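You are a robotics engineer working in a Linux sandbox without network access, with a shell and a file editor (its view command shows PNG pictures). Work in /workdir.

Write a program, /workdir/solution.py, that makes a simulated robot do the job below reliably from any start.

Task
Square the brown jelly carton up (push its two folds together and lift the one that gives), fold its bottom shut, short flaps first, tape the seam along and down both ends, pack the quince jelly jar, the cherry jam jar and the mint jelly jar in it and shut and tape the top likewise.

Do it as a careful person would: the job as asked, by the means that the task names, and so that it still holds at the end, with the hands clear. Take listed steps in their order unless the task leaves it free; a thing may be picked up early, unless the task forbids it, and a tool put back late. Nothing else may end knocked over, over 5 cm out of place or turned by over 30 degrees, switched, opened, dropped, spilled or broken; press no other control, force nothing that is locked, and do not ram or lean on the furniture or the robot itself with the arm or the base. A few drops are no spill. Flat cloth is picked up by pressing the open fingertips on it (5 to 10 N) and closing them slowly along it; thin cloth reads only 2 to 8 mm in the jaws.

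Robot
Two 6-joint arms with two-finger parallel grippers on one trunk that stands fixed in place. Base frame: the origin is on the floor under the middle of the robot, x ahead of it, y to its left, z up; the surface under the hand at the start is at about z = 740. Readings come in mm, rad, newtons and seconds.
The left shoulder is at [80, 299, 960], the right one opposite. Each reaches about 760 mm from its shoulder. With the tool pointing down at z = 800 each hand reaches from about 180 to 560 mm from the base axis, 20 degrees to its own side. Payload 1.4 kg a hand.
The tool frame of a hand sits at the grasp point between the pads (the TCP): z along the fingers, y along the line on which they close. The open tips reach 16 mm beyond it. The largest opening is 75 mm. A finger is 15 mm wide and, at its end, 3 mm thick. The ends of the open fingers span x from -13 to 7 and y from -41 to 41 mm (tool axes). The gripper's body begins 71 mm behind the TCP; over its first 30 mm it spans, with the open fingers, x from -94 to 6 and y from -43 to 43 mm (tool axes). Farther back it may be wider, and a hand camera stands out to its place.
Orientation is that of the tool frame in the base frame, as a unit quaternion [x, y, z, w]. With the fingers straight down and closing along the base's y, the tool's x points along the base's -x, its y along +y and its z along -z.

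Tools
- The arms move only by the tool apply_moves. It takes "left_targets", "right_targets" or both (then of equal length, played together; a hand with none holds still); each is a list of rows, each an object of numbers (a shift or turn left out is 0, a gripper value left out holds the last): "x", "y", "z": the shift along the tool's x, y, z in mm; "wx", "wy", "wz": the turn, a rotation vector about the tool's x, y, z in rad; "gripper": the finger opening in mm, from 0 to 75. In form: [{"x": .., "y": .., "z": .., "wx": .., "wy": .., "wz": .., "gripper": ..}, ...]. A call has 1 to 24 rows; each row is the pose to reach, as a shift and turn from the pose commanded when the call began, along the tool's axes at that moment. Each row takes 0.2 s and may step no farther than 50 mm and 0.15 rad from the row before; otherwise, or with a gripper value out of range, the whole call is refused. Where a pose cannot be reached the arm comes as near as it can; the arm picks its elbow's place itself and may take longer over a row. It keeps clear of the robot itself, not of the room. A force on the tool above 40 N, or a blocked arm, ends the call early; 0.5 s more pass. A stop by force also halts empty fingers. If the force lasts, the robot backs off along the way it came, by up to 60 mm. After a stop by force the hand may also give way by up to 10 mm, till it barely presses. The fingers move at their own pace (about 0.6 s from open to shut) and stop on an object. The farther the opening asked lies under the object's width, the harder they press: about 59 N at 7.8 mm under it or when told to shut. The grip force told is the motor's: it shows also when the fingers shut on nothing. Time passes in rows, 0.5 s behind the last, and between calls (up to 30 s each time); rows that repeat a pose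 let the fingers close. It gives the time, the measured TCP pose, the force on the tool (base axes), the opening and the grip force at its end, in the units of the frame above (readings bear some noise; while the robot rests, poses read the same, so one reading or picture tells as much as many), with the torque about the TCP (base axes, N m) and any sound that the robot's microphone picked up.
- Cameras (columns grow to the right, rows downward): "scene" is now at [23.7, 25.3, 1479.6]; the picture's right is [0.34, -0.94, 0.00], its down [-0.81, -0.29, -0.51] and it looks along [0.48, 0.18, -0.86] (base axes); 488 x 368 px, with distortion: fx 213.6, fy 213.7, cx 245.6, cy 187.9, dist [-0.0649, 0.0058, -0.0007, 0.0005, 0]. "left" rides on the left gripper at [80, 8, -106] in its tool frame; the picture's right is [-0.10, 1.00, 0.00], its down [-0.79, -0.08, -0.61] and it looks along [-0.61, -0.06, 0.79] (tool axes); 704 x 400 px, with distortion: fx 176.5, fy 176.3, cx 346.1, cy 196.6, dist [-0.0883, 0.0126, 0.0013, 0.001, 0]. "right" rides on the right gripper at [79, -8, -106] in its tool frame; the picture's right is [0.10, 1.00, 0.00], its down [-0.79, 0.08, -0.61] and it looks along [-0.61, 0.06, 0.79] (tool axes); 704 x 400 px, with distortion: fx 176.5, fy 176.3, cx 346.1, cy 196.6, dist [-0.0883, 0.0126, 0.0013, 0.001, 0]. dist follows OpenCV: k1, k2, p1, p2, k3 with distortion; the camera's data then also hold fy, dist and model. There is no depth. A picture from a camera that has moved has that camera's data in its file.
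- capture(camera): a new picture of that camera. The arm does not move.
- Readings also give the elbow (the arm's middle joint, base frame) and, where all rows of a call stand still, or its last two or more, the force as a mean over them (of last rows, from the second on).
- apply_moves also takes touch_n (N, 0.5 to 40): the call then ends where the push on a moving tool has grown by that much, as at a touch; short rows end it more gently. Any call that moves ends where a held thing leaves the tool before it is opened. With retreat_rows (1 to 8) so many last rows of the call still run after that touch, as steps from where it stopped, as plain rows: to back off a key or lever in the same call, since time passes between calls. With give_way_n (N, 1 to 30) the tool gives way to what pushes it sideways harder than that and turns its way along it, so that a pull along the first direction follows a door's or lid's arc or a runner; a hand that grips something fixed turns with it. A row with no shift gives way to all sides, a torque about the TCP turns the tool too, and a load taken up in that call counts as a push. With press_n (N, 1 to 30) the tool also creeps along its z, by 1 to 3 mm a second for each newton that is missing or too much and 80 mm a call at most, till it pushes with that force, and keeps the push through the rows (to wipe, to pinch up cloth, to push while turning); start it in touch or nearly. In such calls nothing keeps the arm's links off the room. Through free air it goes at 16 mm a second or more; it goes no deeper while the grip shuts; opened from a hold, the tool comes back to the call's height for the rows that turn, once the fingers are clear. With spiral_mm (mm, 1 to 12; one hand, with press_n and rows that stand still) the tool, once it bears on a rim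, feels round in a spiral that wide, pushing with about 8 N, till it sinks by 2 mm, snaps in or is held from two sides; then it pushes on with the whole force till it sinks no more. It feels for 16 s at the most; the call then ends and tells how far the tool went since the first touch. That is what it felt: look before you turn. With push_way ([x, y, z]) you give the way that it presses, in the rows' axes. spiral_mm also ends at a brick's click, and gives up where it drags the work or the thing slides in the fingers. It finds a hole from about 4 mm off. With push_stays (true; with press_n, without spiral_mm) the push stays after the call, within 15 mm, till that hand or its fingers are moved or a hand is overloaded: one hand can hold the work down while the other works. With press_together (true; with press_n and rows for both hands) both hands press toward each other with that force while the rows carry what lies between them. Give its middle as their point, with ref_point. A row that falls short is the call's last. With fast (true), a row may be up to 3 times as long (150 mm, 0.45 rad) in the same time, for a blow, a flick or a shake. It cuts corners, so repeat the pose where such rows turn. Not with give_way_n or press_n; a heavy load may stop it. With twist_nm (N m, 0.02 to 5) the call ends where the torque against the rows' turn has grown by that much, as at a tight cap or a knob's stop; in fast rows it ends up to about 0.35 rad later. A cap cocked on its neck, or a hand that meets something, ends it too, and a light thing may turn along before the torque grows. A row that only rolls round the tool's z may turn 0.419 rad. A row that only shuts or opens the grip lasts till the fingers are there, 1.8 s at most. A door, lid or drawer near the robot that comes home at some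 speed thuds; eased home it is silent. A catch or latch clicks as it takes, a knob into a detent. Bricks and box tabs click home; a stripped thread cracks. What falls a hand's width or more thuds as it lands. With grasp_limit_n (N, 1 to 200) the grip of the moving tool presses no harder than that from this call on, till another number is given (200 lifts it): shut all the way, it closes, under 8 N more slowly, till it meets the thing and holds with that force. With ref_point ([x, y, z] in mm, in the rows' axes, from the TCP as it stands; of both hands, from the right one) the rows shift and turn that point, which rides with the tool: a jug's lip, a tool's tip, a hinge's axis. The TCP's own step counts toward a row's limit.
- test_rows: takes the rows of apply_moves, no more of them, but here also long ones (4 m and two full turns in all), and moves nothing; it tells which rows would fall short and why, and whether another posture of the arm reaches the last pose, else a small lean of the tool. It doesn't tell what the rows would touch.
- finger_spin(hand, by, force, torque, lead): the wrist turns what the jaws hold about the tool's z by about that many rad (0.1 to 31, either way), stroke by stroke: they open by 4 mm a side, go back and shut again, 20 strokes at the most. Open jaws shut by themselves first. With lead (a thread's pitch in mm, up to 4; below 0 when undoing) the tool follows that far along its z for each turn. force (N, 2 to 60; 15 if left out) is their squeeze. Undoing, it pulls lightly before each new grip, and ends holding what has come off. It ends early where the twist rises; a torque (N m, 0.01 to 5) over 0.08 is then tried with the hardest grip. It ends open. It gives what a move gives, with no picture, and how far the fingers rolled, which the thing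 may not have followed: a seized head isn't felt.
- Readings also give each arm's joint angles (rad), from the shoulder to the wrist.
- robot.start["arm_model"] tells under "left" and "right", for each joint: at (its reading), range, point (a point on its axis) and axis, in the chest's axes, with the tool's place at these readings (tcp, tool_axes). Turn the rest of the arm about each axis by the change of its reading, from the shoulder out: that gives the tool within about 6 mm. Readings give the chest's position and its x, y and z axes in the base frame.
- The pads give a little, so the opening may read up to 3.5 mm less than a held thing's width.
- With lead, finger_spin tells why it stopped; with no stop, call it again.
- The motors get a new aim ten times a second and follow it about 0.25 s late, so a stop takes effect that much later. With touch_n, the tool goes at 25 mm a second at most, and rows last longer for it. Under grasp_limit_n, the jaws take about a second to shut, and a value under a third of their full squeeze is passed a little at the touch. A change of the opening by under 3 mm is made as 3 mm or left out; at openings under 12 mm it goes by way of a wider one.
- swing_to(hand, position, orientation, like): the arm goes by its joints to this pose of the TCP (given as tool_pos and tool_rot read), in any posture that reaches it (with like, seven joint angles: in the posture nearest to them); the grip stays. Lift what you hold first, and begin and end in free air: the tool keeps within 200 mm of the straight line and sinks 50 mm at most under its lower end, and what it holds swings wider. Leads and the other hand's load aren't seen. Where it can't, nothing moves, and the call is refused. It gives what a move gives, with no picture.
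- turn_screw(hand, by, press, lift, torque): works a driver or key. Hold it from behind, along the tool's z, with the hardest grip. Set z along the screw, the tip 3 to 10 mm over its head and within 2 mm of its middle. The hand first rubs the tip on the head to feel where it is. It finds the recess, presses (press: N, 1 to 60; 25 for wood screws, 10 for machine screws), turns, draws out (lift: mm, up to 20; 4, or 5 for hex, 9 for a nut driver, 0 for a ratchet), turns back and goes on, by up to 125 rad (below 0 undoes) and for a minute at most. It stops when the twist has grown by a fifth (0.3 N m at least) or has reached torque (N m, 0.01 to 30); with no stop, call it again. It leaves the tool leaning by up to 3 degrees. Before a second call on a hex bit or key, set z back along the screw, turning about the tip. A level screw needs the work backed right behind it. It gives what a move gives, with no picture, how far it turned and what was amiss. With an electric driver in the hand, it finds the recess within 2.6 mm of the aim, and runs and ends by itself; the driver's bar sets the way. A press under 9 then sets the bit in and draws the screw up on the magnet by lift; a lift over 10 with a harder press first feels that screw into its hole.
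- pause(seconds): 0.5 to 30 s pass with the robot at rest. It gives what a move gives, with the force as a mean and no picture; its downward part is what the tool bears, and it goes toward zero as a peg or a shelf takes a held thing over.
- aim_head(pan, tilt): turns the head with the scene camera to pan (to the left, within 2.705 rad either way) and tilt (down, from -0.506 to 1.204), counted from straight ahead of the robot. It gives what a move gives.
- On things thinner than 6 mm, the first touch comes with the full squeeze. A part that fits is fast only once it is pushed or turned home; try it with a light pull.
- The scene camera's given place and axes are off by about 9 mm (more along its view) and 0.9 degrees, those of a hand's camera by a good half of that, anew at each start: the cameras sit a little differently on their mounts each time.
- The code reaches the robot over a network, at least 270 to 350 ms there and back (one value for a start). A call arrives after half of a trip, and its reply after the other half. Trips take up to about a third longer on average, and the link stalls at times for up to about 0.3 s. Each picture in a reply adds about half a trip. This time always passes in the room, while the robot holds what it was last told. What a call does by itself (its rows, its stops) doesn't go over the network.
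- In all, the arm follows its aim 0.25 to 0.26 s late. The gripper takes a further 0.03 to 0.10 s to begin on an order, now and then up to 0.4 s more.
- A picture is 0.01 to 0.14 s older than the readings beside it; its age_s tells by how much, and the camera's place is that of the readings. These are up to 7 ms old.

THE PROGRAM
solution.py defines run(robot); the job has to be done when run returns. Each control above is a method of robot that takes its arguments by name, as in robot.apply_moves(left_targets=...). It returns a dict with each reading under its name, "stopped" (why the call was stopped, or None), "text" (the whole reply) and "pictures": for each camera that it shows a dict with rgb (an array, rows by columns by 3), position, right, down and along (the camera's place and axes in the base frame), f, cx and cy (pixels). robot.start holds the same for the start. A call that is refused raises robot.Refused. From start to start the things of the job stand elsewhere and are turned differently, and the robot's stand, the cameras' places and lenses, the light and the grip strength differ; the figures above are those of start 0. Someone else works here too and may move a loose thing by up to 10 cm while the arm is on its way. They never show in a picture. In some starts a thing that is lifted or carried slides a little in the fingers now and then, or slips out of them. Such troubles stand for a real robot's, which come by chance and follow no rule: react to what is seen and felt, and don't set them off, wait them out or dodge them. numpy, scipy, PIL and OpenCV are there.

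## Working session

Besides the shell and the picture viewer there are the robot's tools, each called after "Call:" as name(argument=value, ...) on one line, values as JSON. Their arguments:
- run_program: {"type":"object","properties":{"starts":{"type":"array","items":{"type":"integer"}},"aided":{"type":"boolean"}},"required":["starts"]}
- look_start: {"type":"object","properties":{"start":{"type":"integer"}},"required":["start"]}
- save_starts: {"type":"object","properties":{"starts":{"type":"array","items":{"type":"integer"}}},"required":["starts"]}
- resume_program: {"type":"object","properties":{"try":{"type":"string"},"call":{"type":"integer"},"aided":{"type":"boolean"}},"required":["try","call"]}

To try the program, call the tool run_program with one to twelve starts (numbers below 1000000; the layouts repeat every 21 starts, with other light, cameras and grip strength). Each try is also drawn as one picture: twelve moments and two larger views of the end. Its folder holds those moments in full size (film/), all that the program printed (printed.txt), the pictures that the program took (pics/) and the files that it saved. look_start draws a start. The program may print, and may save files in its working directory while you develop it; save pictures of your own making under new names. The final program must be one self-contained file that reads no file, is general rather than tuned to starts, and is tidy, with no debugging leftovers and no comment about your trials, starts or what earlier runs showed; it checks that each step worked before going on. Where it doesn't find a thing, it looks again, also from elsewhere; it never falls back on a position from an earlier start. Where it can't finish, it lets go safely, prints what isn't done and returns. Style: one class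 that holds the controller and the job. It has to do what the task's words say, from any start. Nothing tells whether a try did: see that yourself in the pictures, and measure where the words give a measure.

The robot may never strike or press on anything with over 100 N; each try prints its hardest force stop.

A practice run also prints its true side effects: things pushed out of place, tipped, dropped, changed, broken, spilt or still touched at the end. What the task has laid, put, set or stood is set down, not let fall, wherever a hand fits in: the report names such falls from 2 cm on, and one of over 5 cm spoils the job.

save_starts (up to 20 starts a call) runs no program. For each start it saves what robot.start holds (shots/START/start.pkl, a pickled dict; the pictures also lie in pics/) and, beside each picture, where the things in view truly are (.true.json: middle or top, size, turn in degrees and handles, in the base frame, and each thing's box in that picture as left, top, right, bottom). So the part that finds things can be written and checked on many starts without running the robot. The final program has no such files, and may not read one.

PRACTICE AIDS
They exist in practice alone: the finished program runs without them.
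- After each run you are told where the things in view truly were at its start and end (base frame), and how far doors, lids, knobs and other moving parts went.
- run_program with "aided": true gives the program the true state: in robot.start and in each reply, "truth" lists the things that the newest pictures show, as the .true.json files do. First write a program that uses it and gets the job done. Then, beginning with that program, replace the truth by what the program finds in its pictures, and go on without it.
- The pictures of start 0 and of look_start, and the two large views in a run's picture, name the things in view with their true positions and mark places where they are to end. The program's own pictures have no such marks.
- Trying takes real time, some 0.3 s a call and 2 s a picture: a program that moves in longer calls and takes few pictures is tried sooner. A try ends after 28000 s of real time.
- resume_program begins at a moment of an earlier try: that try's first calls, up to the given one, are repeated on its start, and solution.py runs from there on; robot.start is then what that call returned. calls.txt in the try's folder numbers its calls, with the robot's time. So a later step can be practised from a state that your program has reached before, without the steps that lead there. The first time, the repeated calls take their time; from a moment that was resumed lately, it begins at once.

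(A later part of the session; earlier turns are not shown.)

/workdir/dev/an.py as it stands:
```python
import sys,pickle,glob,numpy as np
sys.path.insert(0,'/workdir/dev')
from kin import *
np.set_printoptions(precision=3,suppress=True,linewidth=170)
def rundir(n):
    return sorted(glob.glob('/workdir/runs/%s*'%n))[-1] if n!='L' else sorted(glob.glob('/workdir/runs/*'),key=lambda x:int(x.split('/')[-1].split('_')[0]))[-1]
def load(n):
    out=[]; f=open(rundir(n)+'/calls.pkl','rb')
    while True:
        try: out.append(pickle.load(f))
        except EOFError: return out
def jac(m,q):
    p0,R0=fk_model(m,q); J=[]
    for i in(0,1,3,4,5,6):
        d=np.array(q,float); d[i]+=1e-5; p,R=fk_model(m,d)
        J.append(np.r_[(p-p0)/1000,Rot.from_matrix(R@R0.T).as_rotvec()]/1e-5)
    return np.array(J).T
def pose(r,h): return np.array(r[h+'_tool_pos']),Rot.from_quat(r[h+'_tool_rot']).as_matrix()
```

View /workdir/tmp/m.png

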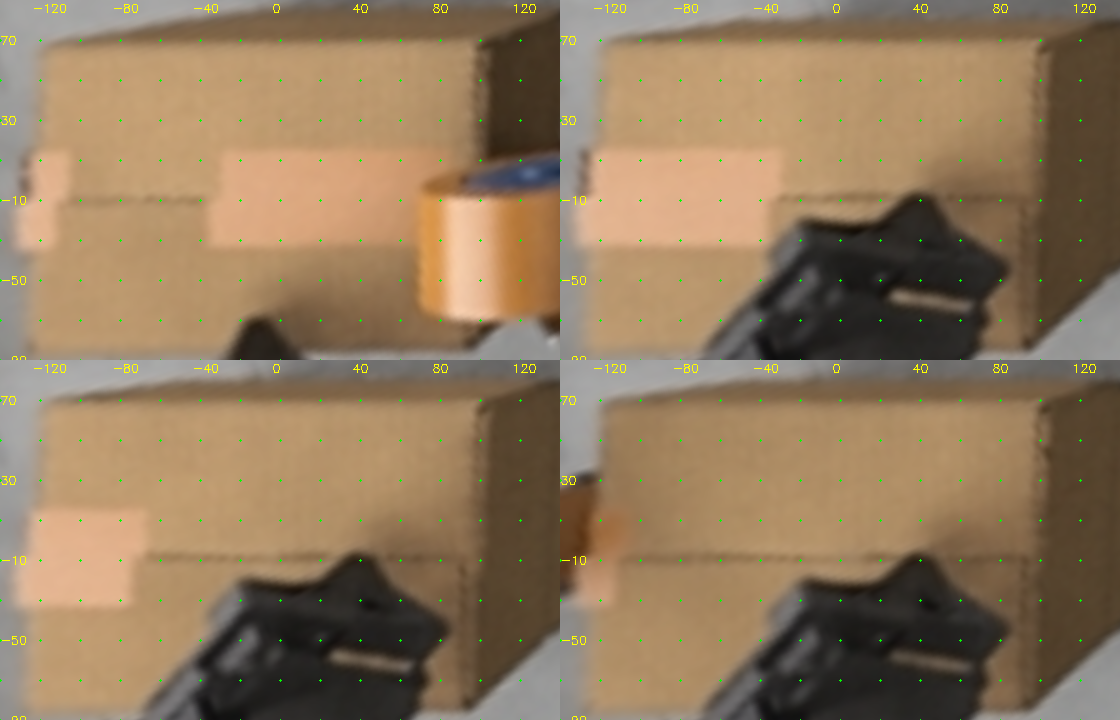

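```bash
cd /workdir/dev; cat calib3.py | head -70; cat cal.json | cut -c1-900
```

```text
import sys,json; sys.path.insert(0,'/workdir/dev')
from an import *
exec(open('/workdir/dev/arm.py').read())
from scipy.optimize import least_squares
D=pickle.load(open('/workdir/tmp/calib.pkl','rb')); out={}
SD=np.r_[[.035]*6,[5]*3,[.02]*3,[6]*3,[.008]*3]
for run,rows in D.items():
  for h in('left','right'):
    rs=[r for r in rows if r['h']==h and r['sd'].max()<4 and r['e']<0.45]
    mount=(rs[0]['R'].T@(rs[0]['t0']-rs[0]['p']),rs[0]['R'].T@rs[0]['R0'])
    def res(x):
        M=Model(h,x*SD); out=[]
        for r in rs:
            t,Rc=M.camera(r['q'],mount); dR=Rot.from_matrix(r['dR']@r['R0']@Rc.T).as_rotvec()
            out+=[r['t0']+r['dt']-t+np.cross(dR,np.array([450,0,750])-t),np.degrees(dR)*3]
        return np.r_[np.concatenate(out),x]
    o=least_squares(res,np.zeros(18),loss='soft_l1',f_scale=2); e=o.fun[:-18].reshape(-1,6); x=o.x*SD
    print(run,h,'rms mm %.1f deg %.2f'%(np.sqrt((e[:,:3]**2).mean()),np.sqrt((e[:,3:]**2).mean())/3),np.degrees(x[:6]).round(1),x[6:9].round(1),np.degrees(x[9:12]).round(1),x[12:15].round(1),np.degrees(x[15:]).round(1),mount[0].round(1))
    out.setdefault(run.split('start')[1],{})[h]=x.tolist()
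json.dump(out,open('/workdir/dev/cal.json','w'))
q=np.array([.3,.4,1.5,1,1.2,.5])
for h in('left','right'):
    p,R,O,A=axes(h,q)
    print(np.abs(np.array([Rot.from_matrix(fk(h,q+1e-5*e)[1]@R.T).as_rotvec()/1e-5 for e in np.eye(6)])-A).max())
{"6": {"left": [-0.00848184934088657, 0.00330325948853379, -0.009790424813400924, -0.006552928134501914, -0.04462096431484125, 0.08563420186156469, -3.6484284243978085, 6.98222778386541, -4.649563189942755, 0.00038161123063323616, -0.02232011889207262, 0.002756069916777086, 5.681530934791447, 4.601635362100665, -6.0929116784865265, -0.0036749097885692738, 0.007825950068358309, -0.0038077333910534385], "right": [0.003468831894439868, -0.0013908962979113206, -0.012743669218288504, 0.03442691401834726, 0.01929571148275659, -0.025496774026648742, 6.741491295718294, 2.8608000447913744, -2.404679383723607, -0.0013215415276094165, -0.009270574371825496, 0.0011314017630531868, 6.145035927645182, -0.19650788839113564, 0.607165363004157, 0.006695000884726396, 9.608735566044149e-05, -0.0012932374044495223]}, "27": {"left": [-0.010925431361976018, -0.00022650377538876326, -0.008568282723364153, -0.0
```

```bash
cd /workdir/dev; sed -n 40,200p vis.py; cat e3.py e4.py e5.py
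```

```text
    walls=[]; fl=[]
    for k in range(4):
        p,q=corners[k],corners[(k+1)%4]; d=unit(q-p); inward=np.cross(d,Y); L=np.linalg.norm(q-p); h=46.75 if k%2 else 50.5
        walls.append((p-1.5*inward-h*Y,d*L,2*h*Y))
        for j,sg in enumerate((-1,1)):
            f=np.radians(flaps[4*j+k]); way=sg*Y*np.cos(f)+inward*np.sin(f); out=sg*Y*np.sin(f)-inward*np.cos(f)
            fl.append((p+sg*h*Y+1.5*out+2*d,d*(L-4),76*way))
    return np.array(walls+fl[0::2]+fl[1::2])

def hits(panels,o,d):
    """distances along rays d from o to every panel (inf where missed)"""
    O,A,B=panels[:,0],panels[:,1],panels[:,2]; N=np.cross(A,B)
    with np.errstate(all='ignore'):
        t=((O-o)*N).sum(1)/(d@N.T)
        a=(((o-O)*A).sum(1)+t*(d@A.T))/(A*A).sum(1); b=(((o-O)*B).sum(1)+t*(d@B.T))/(B*B).sum(1)
    return np.where((t>0)&(a>=0)&(a<=1)&(b>=0)&(b<=1),t,np.inf)
def run(robot):
    c=Base(robot); rng=np.random.default_rng(1)
    down=frame([0,0,-1],[0,1,0])
    park={'left':np.array([280,480,1000.]),'right':np.array([280,-480,1000.])}
    c.path({h:[(park[h],down,None)] for h in park})
    c.r.aim_head(pan=0,tilt=1.0); c.look('scene')
    T=c.truth; ins=T['inside']; o=np.array(ins['top'])+rot([0,0,1],ins['yaw'])@[75,44,-70]
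    for h,s in(('left',1),('right',-1)):
        k=0
        while k<26:
            p=np.array([rng.uniform(250,600),s*rng.uniform(-100,350),rng.uniform(880,1060)])
            R=Rot.random(random_state=rng).as_matrix()
            q,m=ik(h,p,R)
            cam=p+R@[80,0,-106]; v=R.T@unit(o-cam)
            ang=np.degrees(np.arctan2(-v[0],v[2]))
            if m<0.1 or R[2,2]>-0.1 or abs(v[1])>0.6 or not -10<ang<(10 if abs(v[1])<.4 else 45) or cam[2]<920: continue
            q0=ik(h,*c.cmd[h])[0]; ok=True
            for t in np.linspace(0,1,15):
                pp,RR,L=fk(h,q0+(q-q0)*t,True)
                pts=np.array([pp,L[3],L[2],pp+RR@[80,0,-106],pp+RR@[-94,0,-80]])
                if pts[:,2].min()<870 or pts[:,0].min()<190 or pts[:,0].max()>720 or (s*pts[:,1]).min()<-200: ok=False
            if not ok: continue
            c.joint(h,p,R); c.r.pause(seconds=0.5); c.look(h); k+=1
        c.move(h,c.cmd[h][0]+[0,0,0]); c.joint(h,park[h],down)
def run(robot):
    c=Base(robot,6)
    c.r.aim_head(pan=0,tilt=1.0)
    c.quiet=True
    carry(c,'left',[517,249],[300,560],frame([0.2,0,-1],[0,1,0]),frame([0.2,0,-1],[0,1,0]))
    carry(c,'right',[336,-267],[270,-600],z=808)
    carry(c,'left',[635,-6],[400,560],frame([0.9,-0.5,-1],[0.5,1,0]),frame([1,0.25,-1],[-0.25,1,0]))
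    c.quiet=False
    def at(o,yaw,x,z): return np.array([*o,740.])+rot(UP,yaw)@[x,0,z]
    R=frame([0.2,0,-1],[0,1,0]); loc={'left':(-60,8),'right':(210,12)}
    for h in HANDS: c.joint(h,tcp(at((478,25),-104,loc[h][0],70),R),R,0)
    P=(TIP,[0,0,-6])
    c.path({h:[(tcp(at((478,25),-104,*loc[h]),R),R,0),(tcp(at((478,25),-104,*loc[h]),R),R,0,P)] for h in HANDS},step=20)
    c.look('scene'); c.angles()
    c.path({h:[(tcp(at((400,75),-90,*loc[h]),R),R,0,P)] for h in HANDS},step=10); c.angles()
    c.path({h:[(tcp(at((400,75),-90,loc[h][0],70),R),R,0)] for h in HANDS}); c.look('scene'); c.angles()
    c.save('slid')
    t=c.truth['back wall']; t2=c.truth['left wall']; u=np.array(t['pivot'])-t2['centre']; u[2]=0; u=unit(u); o=np.array(t2['centre'])+35*u; o[2]=740
    RL=side(1,50,u); RR=side(-1,50,u)
    c.joint('left',tcp(o-125*u+50*UP,RL),RL,0); c.joint('right',tcp(o+275*u+50*UP,RR),RR,0)
    c.path({'left':[(tcp(o-125*u+1*UP,RL),RL,0)],'right':[(tcp(o+275*u+6*UP,RR),RR,0)]}); c.settle(*HANDS)
    c.look('left','right','scene'); c.save('ready')
    for f in(2,6,10,14,18,22,26,30,34):
        c.path({'left':[(tcp(o-111*u+1*UP,RL),RL,0,(TIP,f*u))],'right':[(tcp(o+261*u+6*UP,RR),RR,0,(TIP,-f*u))]}); c.angles()
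        if c.truth['left wall']['now']>8: break
    c.look('left','right','scene'); c.save('push')
def run(robot):
    c=Base(robot,6,('008','ready'))
    u=np.array([0,-1.,0]); o=np.array([408,66,740.]); RL=side(1,50); RR=side(-1,50)
    def ang():
        T=c.truth; c.log('   ',[(k,T[k]['now'],T[k]['centre']) for k in('left wall','back wall') if k in T]); return T['left wall']['now']
    def wp(t,f,r=150,out=1):
        t=np.radians(t); e=u*np.cos(t)+UP*np.sin(t); n=u*np.sin(t)-UP*np.cos(t)
        return (tcp(o-111*u+1*UP,RL),RL,0,(TIP,f*u-UP)),(tcp(o+110*u+3*UP+(r+1)*e+out*n,RR),RR,0,(TIP,-f*u))
    def go(*W,**kw): c.path({'left':[w[0] for w in W],'right':[w[1] for w in W]},**kw)
    go(wp(1.5,3),wp(1.5,10)); go(wp(6,12)); ang()
    for f in(15,18,21,24,27,30):
        go(wp(6,f))
        if ang()>3.5: break
    go(wp(7,10),wp(10,7),wp(15,5)); ang()
    go(wp(25,4),wp(35,4)); ang(); c.look('scene','right')
    go(wp(45,3,148,3),wp(55,3,145,4),wp(65,3,140,5)); ang()
    go(wp(65,0,140,30)); ang(); c.last=c.r.pause(seconds=3); c.take(c.last); ang()
    go(wp(60,0,125,5),wp(70,2,125,5),wp(80,2,125,5),wp(90,2,125,5),wp(100,2,125,5)); ang(); c.look('scene','right','left')
    go(wp(90,0,125,25)); ang(); c.last=c.r.pause(seconds=3); c.take(c.last); ang(); c.look('scene'); c.angles()
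    c.save('square')
```

```bash
cd /workdir; ls; ls dev runs | head -150; cat dev/kin.py dev/arm.py dev/base.py
```

```text
__pycache__
dev
lg.sh
mk.sh
pics
runs
shots
solution.py
start0
tmp
tools_mont.py
v.py
dev:
an.py
arm.py
base.py
cal.json
calib.py
calib2.py
calib3.py
e1.py
e10.py
e11.py
e12.py
e13.py
e14.py
e15.py
e16.py
e17.py
e18.py
e19.py
e2.py
e20.py
e21.py
e22.py
e23.py
e3.py
e4.py
e5.py
e6.py
e7.py
e8.py
e9.py
kin.py
rep.py
s1.py
s2.py
s3.py
s4.py
s5.py
s6.py
top.py
tr.py
vis.py
vw.py

runs:
002_start1
003_start6
004_start6
005_start6
006_start27
006_start6
006_start8
007_start6
008_start6
009_start6
010_start6
011_start6
012_start6
013_start6
014_start6
015_start6
016_start6
017_start6
018_start6
019_start6
020_start6
021_start6
022_start6
023_start6
024_start6
025_start6
026_start6
027_start6
028_start6
029_start6
030_start6
031_start6
032_start6
033_start6
034_start6
035_start6
036_start6
037_start6
038_start6
import numpy as np
from scipy.spatial.transform import Rotation as Rot

def unit(v):
    v=np.asarray(v,float); return v/np.linalg.norm(v)
def frame(z, y):
    z=unit(z); y=np.array(y,float); y=unit(y-z*(y@z))
    return np.column_stack([np.cross(y,z),y,z])
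def rot(axis,deg):
    return Rot.from_rotvec(unit(axis)*np.radians(deg)).as_matrix()

def fk_model(m,q):
    p=np.array(m['tcp'],float); R=np.array(m['tool_axes'],float).T
    for i in reversed(range(7)):
        a=np.array(m['axis'][i],float)
        if not a.any(): continue
        T=Rot.from_rotvec(a/np.linalg.norm(a)*(q[i]-m['at'][i])).as_matrix(); o=np.array(m['point'][i])
        p=o+T@(p-o); R=T@R
    return p+[0,0,960.1],R

LO=np.array([-2.583,-1.536,0.035,-1.536,0.035,-2.059]); HI=np.array([3.019,2.059,3.054,1.536,3.107,2.059])
def ik(hand,p,R):
    """joint angles and margin to the limits (negative = out of reach)"""
    s=1 if hand=='left' else -1
    W=np.asarray(p,float)-166.2*R[:,2]-44.2*R[:,0]-[60,300*s,960.1]
    az=np.arctan2(W[1],W[0]); r=np.array([np.cos(az),np.sin(az),0]); n=np.array([-r[1],r[0],0])
    z=R[:,2]
    pitch=np.arctan2(z@r,z[2])%(2*np.pi)
    d=np.sin(pitch)*r+np.cos(pitch)*np.array([0,0,1.])
    yaw=np.arcsin(np.clip(z@n,-1,1))
    P=np.array([W@r-20,W[2]])-74*np.array([np.sin(pitch),np.cos(pitch)])
    L1,L2=264.,np.hypot(245,60); D=np.linalg.norm(P)
    c=(D*D-L1*L1-L2*L2)/(2*L1*L2)
    e=np.arccos(np.clip(c,-1,1))
    q2=np.arctan2(P[0],P[1])-np.arctan2(L2*np.sin(e),L1+L2*np.cos(e))
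    q3=e+np.arctan2(60,245)
    q4=pitch-q2-q3
    a5=np.cross(d,n)
    x0=-a5*-1
    x0=np.cross(n,d); y0=np.cross(z,x0)
    roll=np.arctan2(R[:,0]@y0,R[:,0]@x0)
    q=np.array([-s*az,q2,q3,q4,np.pi/2+s*yaw,-s*roll])
    m=min((q-LO).min(),(HI-q).min(),e-0.0 if c<=1 else (L1+L2-D)/100)
    return q,m
def fk(hand,q,links=False):
    s=1 if hand=='left' else -1
    az=-s*q[0]; r=np.array([np.cos(az),np.sin(az),0]); n=np.array([-r[1],r[0],0]); up=np.array([0,0,1.])
    way=lambda a: np.sin(a)*r+np.cos(a)*up
    S=np.array([60,300*s,960.1])+20*r; E=S+264*way(q[1]); P=E+np.hypot(245,60)*way(q[1]+q[2]-np.arctan2(60,245))
    d=way(q[1]+q[2]+q[3]); W=P+74*d
    yaw=s*(q[4]-np.pi/2); z=d*np.cos(yaw)+n*np.sin(yaw)
    x0=np.cross(n,d); y0=np.cross(z,x0); roll=-s*q[5]
    x=x0*np.cos(roll)+y0*np.sin(roll)
    p=W+166.2*z+44.2*x; R=np.column_stack([x,np.cross(z,x),z])
    return (p,R,[S,E,P,W]) if links else (p,R)
if __name__=='__main__':
    import pickle
    s=pickle.load(open('/workdir/shots/0/start.pkl','rb'))
    rng=np.random.default_rng(0)
    for h in('left','right'):
        m=s['arm_model'][h]
        for k in range(4):
            q=np.array(m['at'])+rng.uniform(-.5,.5,7); q[2]=0
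            p,R=fk_model(m,q)
            print(np.delete(q,2).round(3), (fk(h,np.delete(q,2))[0]-p).round(2),np.abs(fk(h,np.delete(q,2))[1]-R).max().round(4))
KP=np.array([80,80,80,20,14,12.]); GIVE=np.radians([0.06,0.06,0.06,0.6,1.1,1.0])
def rv(v): return Rot.from_rotvec(v).as_matrix()
def axes(hand,q):
    s=1 if hand=='left' else -1
    p,R,(S,E,P,W)=fk(hand,q,True); az=-s*q[0]; n=np.array([-np.sin(az),np.cos(az),0]); d=unit(W-P)
    return p,R,np.array([[60,300*s,900],S,E,P,W,W]),np.array([[0,0,-s],n,n,n,s*np.cross(d,n),-s*R[:,2]])
def torques(hand,q,loads,own=False):
    """joint torques of forces [(point in tool axes, force in base axes)]"""
    p,R,O,A=axes(hand,q); tau=np.zeros(6)
    for pt,F in loads: tau+=(A*np.cross(p+R@np.asarray(pt,float)-O,F)).sum(1)/1000
    if own:
        for k,pt,m in((2,(O[1]+O[2])/2,1.4),(3,(O[2]+O[3])/2,1.0),(4,(O[3]+O[4])/2,.45),(5,O[4],.4),(6,O[4]+70*R[:,2],.7)):
            tau[:k]+=(A[:k]*np.cross(pt-O[:k],[0,0,-9.81*m])).sum(1)/1000
    return tau
class Model:
    def __init__(s,hand,x=None):
        s.h=hand; s.x=np.zeros(18) if x is None else np.array(x); s.o=np.array([60,300 if hand=='left' else -300,900.])
    def pose(s,q,loads=()):
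        p,R=fk(s.h,q+s.x[:6]+GIVE*torques(s.h,q,loads,True)); B=rv(s.x[9:12])
        return s.o+B@(p-s.o)+s.x[6:9],B@R
    def joints(s,p,R,loads=()):
        B=rv(s.x[9:12]); q0,m=ik(s.h,s.o+B.T@(p-s.x[6:9]-s.o),B.T@R)
        return q0-s.x[:6]-GIVE*torques(s.h,q0,loads,True),m
    def camera(s,q,mount,loads=()):
        p,R=s.pose(q,loads); return p+R@(mount[0]+s.x[12:15]),R@rv(s.x[15:18])@mount[1]
import json, pickle
HANDS=('left','right'); UP=np.array([0,0,1.])
class Rec:
    def __init__(s,robot):
        s._r=robot; s.start=robot.start; s.Refused=robot.Refused; s._f=open('calls.pkl','wb'); s.n=0
        s._dump('start',{},robot.start)
    def _dump(s,name,kw,r):
        pickle.dump((name,kw,r),s._f); s._f.flush()
    def __getattr__(s,name):
        def f(**kw):
            r=getattr(s._r,name)(**kw); s.n+=1; s._dump(name,kw,r); return r
        return f
class Base:
    def __init__(s, robot, cal=None, resume=None):
        robot=Rec(robot); s.r=robot; s.last=robot.start; s.logf=open('log.txt','w'); s.take(robot.start)
        x=json.load(open('/workdir/dev/cal.json')).get(str(cal),{})
        s.model={h:Model(h,x.get(h)) for h in HANDS}; s.loads={h:[] for h in HANDS}; s.bias={h:np.zeros(6) for h in HANDS}; s.quiet=False
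        if resume:
            import glob
            st=pickle.load(open(glob.glob('/workdir/runs/%s*/state_%s.pkl'%resume)[0],'rb')); s.cmd,s.goal,s.loads,s.bias,s.mem,s.r.n,s.last=st
        else:
            s.cmd={h:s.meas(h) for h in HANDS}; s.goal={h:s.pose(h) for h in HANDS}; s.mem={}
    def save(s,name):
        s.log('SAVE',name,'call',s.r.n); pickle.dump((s.cmd,s.goal,s.loads,s.bias,s.mem,s.r.n,s.last),open('state_%s.pkl'%name,'wb'))
    def log(s,*a):
        print(*a,file=s.logf,flush=True)
    def meas(s,h):
        return np.array(s.last[h+'_tool_pos']),Rot.from_quat(s.last[h+'_tool_rot']).as_matrix()
    def q(s,h): return ik(h,*s.meas(h))[0]
    def pose(s,h): return s.model[h].pose(s.q(h),s.loads[h])
    def force(s,h):
        q=s.q(h); tau=KP*(q-ik(h,*s.cmd[h])[0])-torques(h,q,s.loads[h])
        J=np.array([torques(h,q,[((0,0,10),e)]) for e in np.eye(3)]).T; W=1/np.array([.4,.5,.5,.2,.06,.06])
        return np.linalg.lstsq(J*W[:,None],tau*W,rcond=None)[0]
    def report(s,hs):
        extra=[l for l in s.last['text'].split('\n') if not l.startswith(('left_','right_','chest','head','clock')) and 'joints allow' not in l and not l.startswith('stops so far')]
        for h in hs:
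            p,R=s.pose(h); pc,Rc=s.goal[h]
            if not s.quiet: s.log('#%d'%s.r.n,h[0],pc.round().astype(int),'err',(p-pc).round().astype(int),np.degrees(Rot.from_matrix(R@Rc.T).as_rotvec()).round().astype(int),'F',np.round(s.last[h+'_ft_force']).astype(int),s.force(h).round().astype(int),'g',s.last[h+'_grip_width'])
        if extra or s.last['stopped']: s.log('   !!',s.last['stopped'],extra)
    def path(s,paths,step=36,astep=0.12,**kw):
        """paths: hand -> list of (p,R,grip[,push]) waypoints of equal length; push = (point in tool axes, force exerted)"""
        hs=list(paths); cur={h:s.goal[h] for h in hs}; dense={h:[] for h in hs}
        for k in range(len(paths[hs[0]])):
            n=1
            for h in hs:
                p,R=paths[h][k][:2]
                n=max(n,np.ceil(np.linalg.norm(np.array(p)-cur[h][0])/step),np.ceil(Rot.from_matrix(cur[h][1].T@R).magnitude()/astep))
            n=int(n)
            for h in hs:
                p,R,g=paths[h][k][:3]; p=np.array(p,float); p0,R0=cur[h]; w=Rot.from_matrix(R0.T@R).as_rotvec()
                loads=s.loads[h]+[(pt,-np.array(F,float)) for pt,F in paths[h][k][3:]]
                for i in range(1,n+1):
                    pp,RR=p0+(p-p0)*i/n,R0@rv(w*i/n); q,m=s.model[h].joints(pp,RR,loads)
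                    q=q-torques(h,q,loads)/KP+s.bias[h]
                    m=min(m,(q-LO).min(),(HI-q).min())
                    if m<0:
                        s.log('LIMIT',h,pp.round(),q.round(2),round(m,2)); q=np.clip(q,LO+.01,HI-.01)
                        if m<-0.1: raise RuntimeError('limit')
                    dense[h].append((q,g))
                cur[h]=(p,R)
        rows={h:[] for h in hs}; prev={h:ik(h,*s.cmd[h])[0] for h in hs}
        for k in range(len(dense[hs[0]])):
            n=1
            for h in hs:
                a,b=fk(h,prev[h]),fk(h,dense[h][k][0])
                n=int(max(n,np.ceil(np.linalg.norm(a[0]-b[0])/45),np.ceil(Rot.from_matrix(a[1].T@b[1]).magnitude()/.14)))
            for h in hs:
                q,g=dense[h][k]; rows[h]+=[(*fk(h,prev[h]+(q-prev[h])*i/n),g) for i in range(1,n+1)]; prev[h]=q
        s.goal.update(cur); N=len(rows[hs[0]])
        for a in range(0,N,24):
            args={}
            for h in hs:
                p0,R0=s.cmd[h]; args[h+'_targets']=L=[]
                for p,R,g in rows[h][a:a+24]:
                    row=dict(zip(['x','y','z','wx','wy','wz'],map(float,np.r_[R0.T@(p-p0),Rot.from_matrix(R0.T@R).as_rotvec()])))
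                    if g is not None: row['gripper']=float(g)
                    L.append(row)
            s.last=s.r.apply_moves(**args,**kw); s.take(s.last)
            for h in hs: s.cmd[h]=rows[h][a:a+24][-1][:2]
            bad=s.last['stopped'] or 'out of reach' in s.last['text']
            if bad or a+24>=N: s.report(hs)
            if bad:
                for h in hs: s.cmd[h]=s.meas(h); s.goal[h]=s.pose(h)
                return False
        return True
    def joint(s,h,p,R,g=None,**kw):
        M=s.model[h]; q0=M.joints(*s.goal[h])[0]; q1,m=M.joints(np.array(p,float),R)
        if m<0: s.log('UNREACHABLE',h,p,q1); return False
        n=1
        while True:
            P=[M.pose(q0+(q1-q0)*i/n) for i in range(n+1)]
            if all(np.linalg.norm(a[0]-b[0])<42 and Rot.from_matrix(a[1].T@b[1]).magnitude()<0.13 for a,b in zip(P,P[1:])): break
            n+=1
        return s.path({h:[(*x,g) for x in P[1:]]},step=44,astep=0.135,**kw)
    def move(s,h,p,R=None,g=None,push=None,**kw):
        return s.path({h:[(p,s.goal[h][1] if R is None else R,g)+((push,) if push else ())]},**kw)
    def settle(s,*hs):
        for h in hs: s.bias[h]=s.bias[h]+0.7*(s.model[h].joints(*s.goal[h],s.loads[h])[0]-s.q(h))
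        s.path({h:[(*s.goal[h],None)] for h in hs})
    def grip(s,h,g,**kw):
        return s.path({h:[(*s.goal[h],g)]*2},**kw)
    def look(s,*cams):
        for cam in cams:
            r=s.r.capture(camera=cam); s.take(r)
        return r['pictures'][cam]
    def take(s,r):
        s.truth={t['name'].replace('brown jelly carton ','') :t for t in r.get('truth',[])}
    def angles(s):
        s.log('  ANG',' '.join('%s=%d'%(''.join(w[0] for w in k.split()),t['now']) for k,t in sorted(s.truth.items()) if 'now' in t),*[(t['centre'],t['yaw'],t['tilt']) for k,t in s.truth.items() if k=='brown jelly carton'])
DOWN=frame([0,0,-1],[0,1,0])
def carry(c,h,a,b,R=DOWN,R2=DOWN,z=775):
    c.joint(h,[*a,880],R,75); c.move(h,[*a,z]); c.grip(h,0,grasp_limit_n=35); c.move(h,[*a,880]); c.joint(h,[*b,880],R2); c.log('grip',c.last[h+'_grip_width']); c.move(h,[*b,z+1],step=20); c.grip(h,75,grasp_limit_n=200); c.move(h,[*b,900])
def side(s,tilt,u=np.array([0,-1.,0])):
    t=np.radians(tilt); z=s*u*np.sin(t)-UP*np.cos(t); x=-np.cross(UP,u)
    return np.column_stack([x,np.cross(z,x),z])
def tcp(tip,R): return np.array(tip,float)-16*R[:,2]
TIP=(0,0,15)
```

```bash
cd /workdir; cat dev/tr.py; cat mk.sh lg.sh
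```

```text
WALLS=('front','right','back','left')
def true_carton(c):
    """centre, axes (x along the long walls, y to the top, z from front to back), wall angle, flap angles from the truth"""
    T=c.truth; a=[T[k]['now'] if k!='back wall' else 180-T[k]['now'] for k in('left wall','right wall','back wall') if k in T]
    t=np.radians(a[0] if a else c.mem.get('open',90)); e=np.array([np.cos(t),0,np.sin(t)]); X=np.array([1.,0,0]); Y=np.array([0,1.,0])
    mid={'front':-75*e,'right':110*X,'back':75*e,'left':-110*X}; A=[];B=[]
    for k,m in mid.items():
        h=50.5 if k in('front','back') else 46.75
        if k+' wall' in T: A.append(m*1.015); B.append(T[k+' wall']['centre'])
        for e2,sg in(('bottom',-1),('top',1)):
            n='%s %s flap'%(k,e2)
            if n in T: A.append(m+sg*h*Y); B.append(T[n]['pivot'])
    if 'brown jelly carton' in T: A.append(mid['front']); B.append(T['brown jelly carton']['centre'])
    A=np.array(A);B=np.array(B); R=Rot.align_vectors(B-B.mean(0),A-A.mean(0))[0].as_matrix(); o=B.mean(0)-R@A.mean(0)
    c.mem['open']=np.degrees(t)
    c.log('  CARTON',o.round(),'X',R[:,0].round(2),'Y',R[:,1].round(2),'open %.1f'%np.degrees(t),' '.join('%s=%.0f'%(''.join(w[0] for w in k.split()[:2]),v['now']) for k,v in sorted(T.items()) if 'flap' in k))
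    return o,R,np.degrees(t)
ROLLER=np.array([141.5,-50.5,0]); GUN_COM=np.array([10,-3,0.])
def gun_grip(tau,flip,gx,gz=-5):
    a=np.radians(tau); z=np.array([np.sin(a),0,-np.cos(a)]); R=frame(z,[0,-1 if flip else 1,0])
    return np.array([gx,-17.5,gz]),R
def gun_axes(d,theta):
    t=np.radians(theta); X=-UP*np.cos(t)-d*np.sin(t); Y=-d*np.cos(t)+UP*np.sin(t)
    return np.column_stack([X,Y,np.cross(X,Y)])
def gun_wp(c,roller,G,F=None):
    pg,Rg=c.mem['grip']; w=(roller+G@(pg-ROLLER),G@Rg,None)
    return w if F is None else w+((Rg.T@(ROLLER-pg),F),)
def gun_now(c,h='left'):
    """roller, axes, force on the roller"""
    pg,Rg=c.mem['grip']; q=c.q(h); pt=Rg.T@(ROLLER-pg)
    tau=KP*(q-ik(h,*c.cmd[h])[0])-torques(h,q,c.loads[h])
    J=np.array([torques(h,q,[(pt,e)]) for e in np.eye(3)]).T; W=1/np.array([.4,.5,.5,.2,.08,.08])
    F=np.linalg.lstsq(J*W[:,None],tau*W,rcond=None)[0]
    p,R=c.model[h].pose(q,c.loads[h]+[(pt,F)]); G=R@Rg.T
    T=c.truth.get('blue tape gun')
    c.log('  ROLLER',(p+R@pt).round(),'X',G[:,0].round(2),'F',F.round(1),'g',c.last[h+'_grip_width'],'ctr',(p-G@pg).round(),T and T['centre'],T and ('h',(p+G@([-93,-17.5,0]-pg)).round(),T['handles'][0]))
    return p+R@pt,G,F
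def take_gun(c,h,g,G,grip):
    p,R=g+G@grip[0],G@grip[1]
    c.joint(h,p+[0,0,100],R,60); c.move(h,p); c.grip(h,0,grasp_limit_n=200)
    c.mem['grip']=grip; c.loads[h]=[(grip[1].T@(GUN_COM-grip[0]),np.array([0,0,-4.5]))]
    c.move(h,p+[0,0,40],step=15); c.move(h,p+[0,0,110])
def put_gun(c,h,g,G):
    grip=c.mem['grip']; p,R=g+G@grip[0],G@grip[1]
    c.joint(h,p+[0,0,100],R); c.move(h,p+[0,0,15]); c.loads[h]=[]; c.move(h,p,step=8); c.grip(h,60); c.move(h,p+[0,0,110])
def true_gun(c):
    T=c.truth['blue tape gun']; c.log('  GUN',T); return np.array(T['centre'],float),rot(UP,T['yaw'])
def dirn(psi): return np.array([np.cos(np.radians(psi)),np.sin(np.radians(psi)),0])
def both(c,*W,**kw): return c.path({h:[w[h] for w in W] for h in W[0]},**kw)
def lean(d,deg):
    """fingers pointing down, leaning toward d"""
    return d*np.sin(np.radians(deg))-UP*np.cos(np.radians(deg))
def clamp(o,X,a,gap,F,beta=10,half=113,g=60):
    w={}
    for h,s in(('left',1),('right',-1)):
        dn=rot(-X,a)@-UP; i=s*X; b=np.radians(beta); z=i*np.cos(b)+dn*np.sin(b); x=dn*np.cos(b)-i*np.sin(b)
        R=np.column_stack([x,np.cross(z,x),z]); w[h]=(tcp(o-(half+gap)*i,R),R,g,(TIP,F*i))
    return w
def turn(c,o,X,o2,X2,top,by,a0,F=8,keep=False):
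    w=clamp(o,X,a0,30,0)
    if not keep:
        for h in HANDS: c.joint(h,*clamp(o+60*UP,X,a0,30,0)[h][:3]) or c.move(h,*clamp(o+60*UP,X,a0,30,0)[h][:3])
    both(c,w); both(c,clamp(o,X,a0,0,0),step=15); both(c,clamp(o,X,a0,0,F)); true_carton(c)
    at=lambda p,z:np.array([p[0],p[1],z]); o2=np.array(o2,float)
    both(c,clamp(o+10*UP,X,a0,0,F),clamp(at(o,top),X,a0,0,F),step=15)
    both(c,clamp(at(o2,top),X2,a0,0,F),*[clamp(at(o2,top),X2,a0+by*k,0,F) for k in np.linspace(0,1,7)[1:]],step=15); true_carton(c)
    both(c,clamp(o2+15*UP,X2,a0+by,0,F)); both(c,clamp(o2,X2,a0+by,0,F),step=6); true_carton(c)
    both(c,clamp(o2,X2,a0+by,0,0),clamp(o2,X2,a0+by,30,0),step=15); return true_carton(c)
def flap_wp(hinge,i,a,ln,r=58,out=0,F=0,g=60):
    t=np.radians(a); way=UP*np.cos(t)+i*np.sin(t); n=UP*np.sin(t)-i*np.cos(t); z=lean(i,ln); R=frame(z,np.cross(UP,i))
    return [(tcp(hinge+r*way+(3+out)*n,RR),RR,g,(TIP,-F*n)) for RR in(R,R*[-1,-1,1])]
def psi_of(C): return np.degrees(np.arctan2(C[1,0],C[0,0]))%180
def spin(c,o,p0,p1,z,o2=None):
    sg=np.sign(p1-p0); o=np.array([o[0],o[1],z]); o2=o if o2 is None else np.array([o2[0],o2[1],z])
    def w(k,gap,up=0):
        d=dirn(p0+(p1-p0)*k); n=np.cross(UP,d); W={}
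        for h,s in(('left',1),('right',-1)):
            t=o+(o2-o)*k+s*(85*d-sg*(78+gap)*n)+up*UP
            zz=lean(unit(np.array([0.35,-s,0])+0.5*s*sg*n),55); R=frame(zz,np.cross(zz,-UP)); W[h]=(tcp(t,R),R,0)
        return W
    both(c,w(0,25,60)); both(c,w(0,25)); both(c,w(0,0),*[w(k,0) for k in np.linspace(0,1,10)[1:]],w(1,25),step=15); return true_carton(c)
def fold(c,o,i,half,h,A,r=58,out=0,g=60,F=3):
    both(c,*[{hh:flap_wp(o+h*UP-s*half*i,s*i,a,np.interp(a,[0,90,140],[60,45,30]),r,out,F*np.clip(a/45,0,1),g)[0] for hh,s in(('left',1),('right',-1))} for a in A]); return true_carton(c)
def straddle(o,X,m,A,B,r=42,lam=55,FA=(0,0),FB=(0,0),back=0):
    """o: centre at the long hinges' height; m: inboard direction; A,B: (lateral, height) of the inner and outer tips; forces as (inboard, down)"""
    w={}
    for h,s in(('left',1),('right',-1)):
        i=s*X; z=lean(i,lam); base=o-76.5*m-111.5*i
        a=base+A[0]*m+A[1]*UP+r*i; b=base+B[0]*m+B[1]*UP+(r+(B[1]-A[1])/np.tan(np.radians(lam)))*i
        R=frame(z,a-b)
        if R[2,0]>0: R=R*[-1,-1,1]
        g=min(75,np.linalg.norm(a-b)); mid=a+unit(b-a)*g/2-7*R[:,0]-back*z; p=tcp(mid,R)
        w[h]=(p,R,g,(R.T@(a-p),FA[0]*m-FA[1]*UP),(R.T@(b-p),FB[0]*m-FB[1]*UP))
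    return w
def tip_now(c,h):
    F=c.force(h); p,R=c.model[h].pose(c.q(h),c.loads[h]+[(TIP,F)]); return p+16*R[:,2],F
def place(c,o,psi,o2,psi2,F=5,dz=25,half=78,lift=8):
    n=lambda p:np.cross(dirn(p),UP); o=np.array(o,float)+dz*UP; o2=np.array([o2[0],o2[1],o[2]])
    K=lambda o,p,gap,F:clamp(o,n(p),0,gap,F,12,half,70)
    both(c,K(o,psi,40,0)); both(c,K(o,psi,0,0),step=12)
    both(c,K(o,psi,0,F),K(o+lift*UP,psi,0,F),K(o2+lift*UP,psi2,0,F),K(o2,psi2,0,F),K(o2,psi2,0,0),K(o2,psi2,25,0),step=12); return true_carton(c)
def drag_plan(o,psi,o2,psi2,zt,ends=False):
    """zt: height of the flaps' top edges"""
    best=(-9,)
    for turn_ in((psi2-psi+90)%180-90,(psi2-psi+90)%180-90-180*np.sign((psi2-psi+90)%180-90)):
      for h in HANDS:
        for a,half,offs in((0,76.5,(-60,0,60)),(180,76.5,(-60,0,60)))+(((90,111.5,(-30,30)),(270,111.5,(-30,30))) if ends else()):
          for off in offs:
            for ln in(-15,0,15,30):
              for sg in(1,-1):
                W=[]
                for k in np.linspace(0,1,7):
                    d=dirn(psi+a+k*turn_); n=np.cross(UP,d); p=(1-k)*np.array([o[0],o[1],zt-22])+k*np.array([o2[0],o2[1],zt-22])+half*n+off*d
                    z=lean(sg*d,ln); W.append((p,frame(z,sg*n)))
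                m=9
                for p,R in [W[0],W[-1],(W[0][0]+50*UP,W[0][1]),(W[-1][0]+50*UP,W[-1][1])]+W[1:-1]:
                    m=min(m,ik(h,p,R)[1])
                    if m<best[0]: break
                m=min(m,.45)-abs(off)*.0005-abs(turn_)*.0005
                if m>best[0]: best=(m,h,W,(a,off,ln,sg,turn_))
    return best
def drag(c,o,psi,o2,psi2,zt,lift=3):
    m,h,W,info=drag_plan(o,psi,o2,psi2,zt); c.log('drag',round(m,2),h,info)
    c.joint(h,W[0][0]+55*UP,W[0][1],45); c.move(h,W[0][0]); c.grip(h,0,grasp_limit_n=30)
    c.path({h:[(p+lift*UP,R,0) for p,R in W]+[(*W[-1],0)]},step=18,astep=.08); c.grip(h,45,grasp_limit_n=200); c.move(h,W[-1][0]+55*UP)
    return h,true_carton(c)
def poke(tip,az,ln,g=0,F=np.zeros(3),roll=0):
    z=lean(dirn(az),ln); R=frame(z,np.cross(UP,dirn(az)))@rot([0,0,1],roll)
    return (tcp(tip,R),R,g,(TIP,np.array(F,float)))
def flap_pt(hinge,i,a,r,out=0,F=0):
    t=np.radians(a); way=UP*np.cos(t)+i*np.sin(t); n=UP*np.sin(t)-i*np.cos(t)
    return hinge+r*way+(4+out)*n,-F*n
def gun_go(c,top,d,al,up,th,Fd=0,Fz=0,step=10,look=(),lat=0):
    i=np.cross(UP,d)
    c.path({'right':[gun_wp(c,top+al*d+up*UP+lat*i,gun_axes(d,th),Fd*d+Fz*UP)]},step=step)
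    L=c.log; c.log=lambda *a:None; p,G,F=gun_now(c,'right'); o,C,t=true_carton(c); c.log=L; T=c.truth
    c.log('#%d cmd'%c.r.n,al,up,th,Fd,Fz,'| al %.0f up %.0f lat %.0f th %.0f  Fd %.1f Fz %.1f Fl %.1f'%((p-top)@d,(p-top)[2],(p-top)@i,np.degrees(np.arctan2(-G[:,0]@d,-G[2,0])),F@d,F[2],F@i),o.round(),'%.0f'%psi_of(C),*['%s=%.0f'%(''.join(w[0] for w in k.split()[:2]),v['now']) for k,v in sorted(T.items()) if 'flap' in k and k[0] in 'bf'])
    if look: c.look(*look)
class Roll:
    def __init__(s,c,o,d,h=52): s.c=c; s.top=o+h*UP; s.d=d; s.i=np.cross(UP,d); s.off=np.zeros(3)
    def __call__(s,al,up,th,Fd=0,Fz=0,step=5,look=(),fix=0.6):
        c,d,i,top=s.c,s.d,s.i,s.top; T=top+al*d+up*UP; f=Fd*d+Fz*UP
        c.path({'right':[gun_wp(c,T+s.off,gun_axes(d,th),f)]},step=step,astep=.06)
        L=c.log; c.log=lambda *a:None; p,G,F=gun_now(c,'right'); o,C,t=true_carton(c); c.log=L
        c.log('#%d cmd'%c.r.n,al,up,th,Fd,Fz,'| al %.0f up %.0f lat %.0f th %.0f  Fd %.1f Fz %.1f Fl %.1f'%((p-top)@d,(p-top)[2],(p-top)@i,np.degrees(np.arctan2(-G[:,0]@d,-G[2,0])),F@d,F[2],F@i),'off %.0f %.0f %.0f'%(s.off@d,s.off[2],s.off@i),o.round(),*['%s=%.0f'%(''.join(w[0] for w in k.split()[:2]),v['now']) for k,v in sorted(c.truth.items()) if 'bottom flap' in k and k[0] in 'bf'])
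        e=T-p
        if f.any(): e-=unit(f)*(e@unit(f))
        s.off=s.off+fix*np.clip(e,-10,10); s.off*=min(1,20/max(1,np.linalg.norm(s.off)))
        if look: c.look(*look)
def probe(c,h,poses):
    p0,R0=c.cmd[h]
    rows=[dict(zip(['x','y','z','wx','wy','wz'],map(float,np.r_[R0.T@(p-p0),Rot.from_matrix(R0.T@R).as_rotvec()]))) for p,R in poses]
    return c.r.test_rows(**{h+'_targets':rows})
#!/bin/bash
cd /workdir; (sed '/^if __name__/,$d' dev/kin.py; cat dev/arm.py dev/base.py; cat "$@") > solution.py; python3 -m py_compile solution.py
#!/bin/bash
cat $(ls -dt /workdir/runs/${1:-}* | head -1)/log.txt
```

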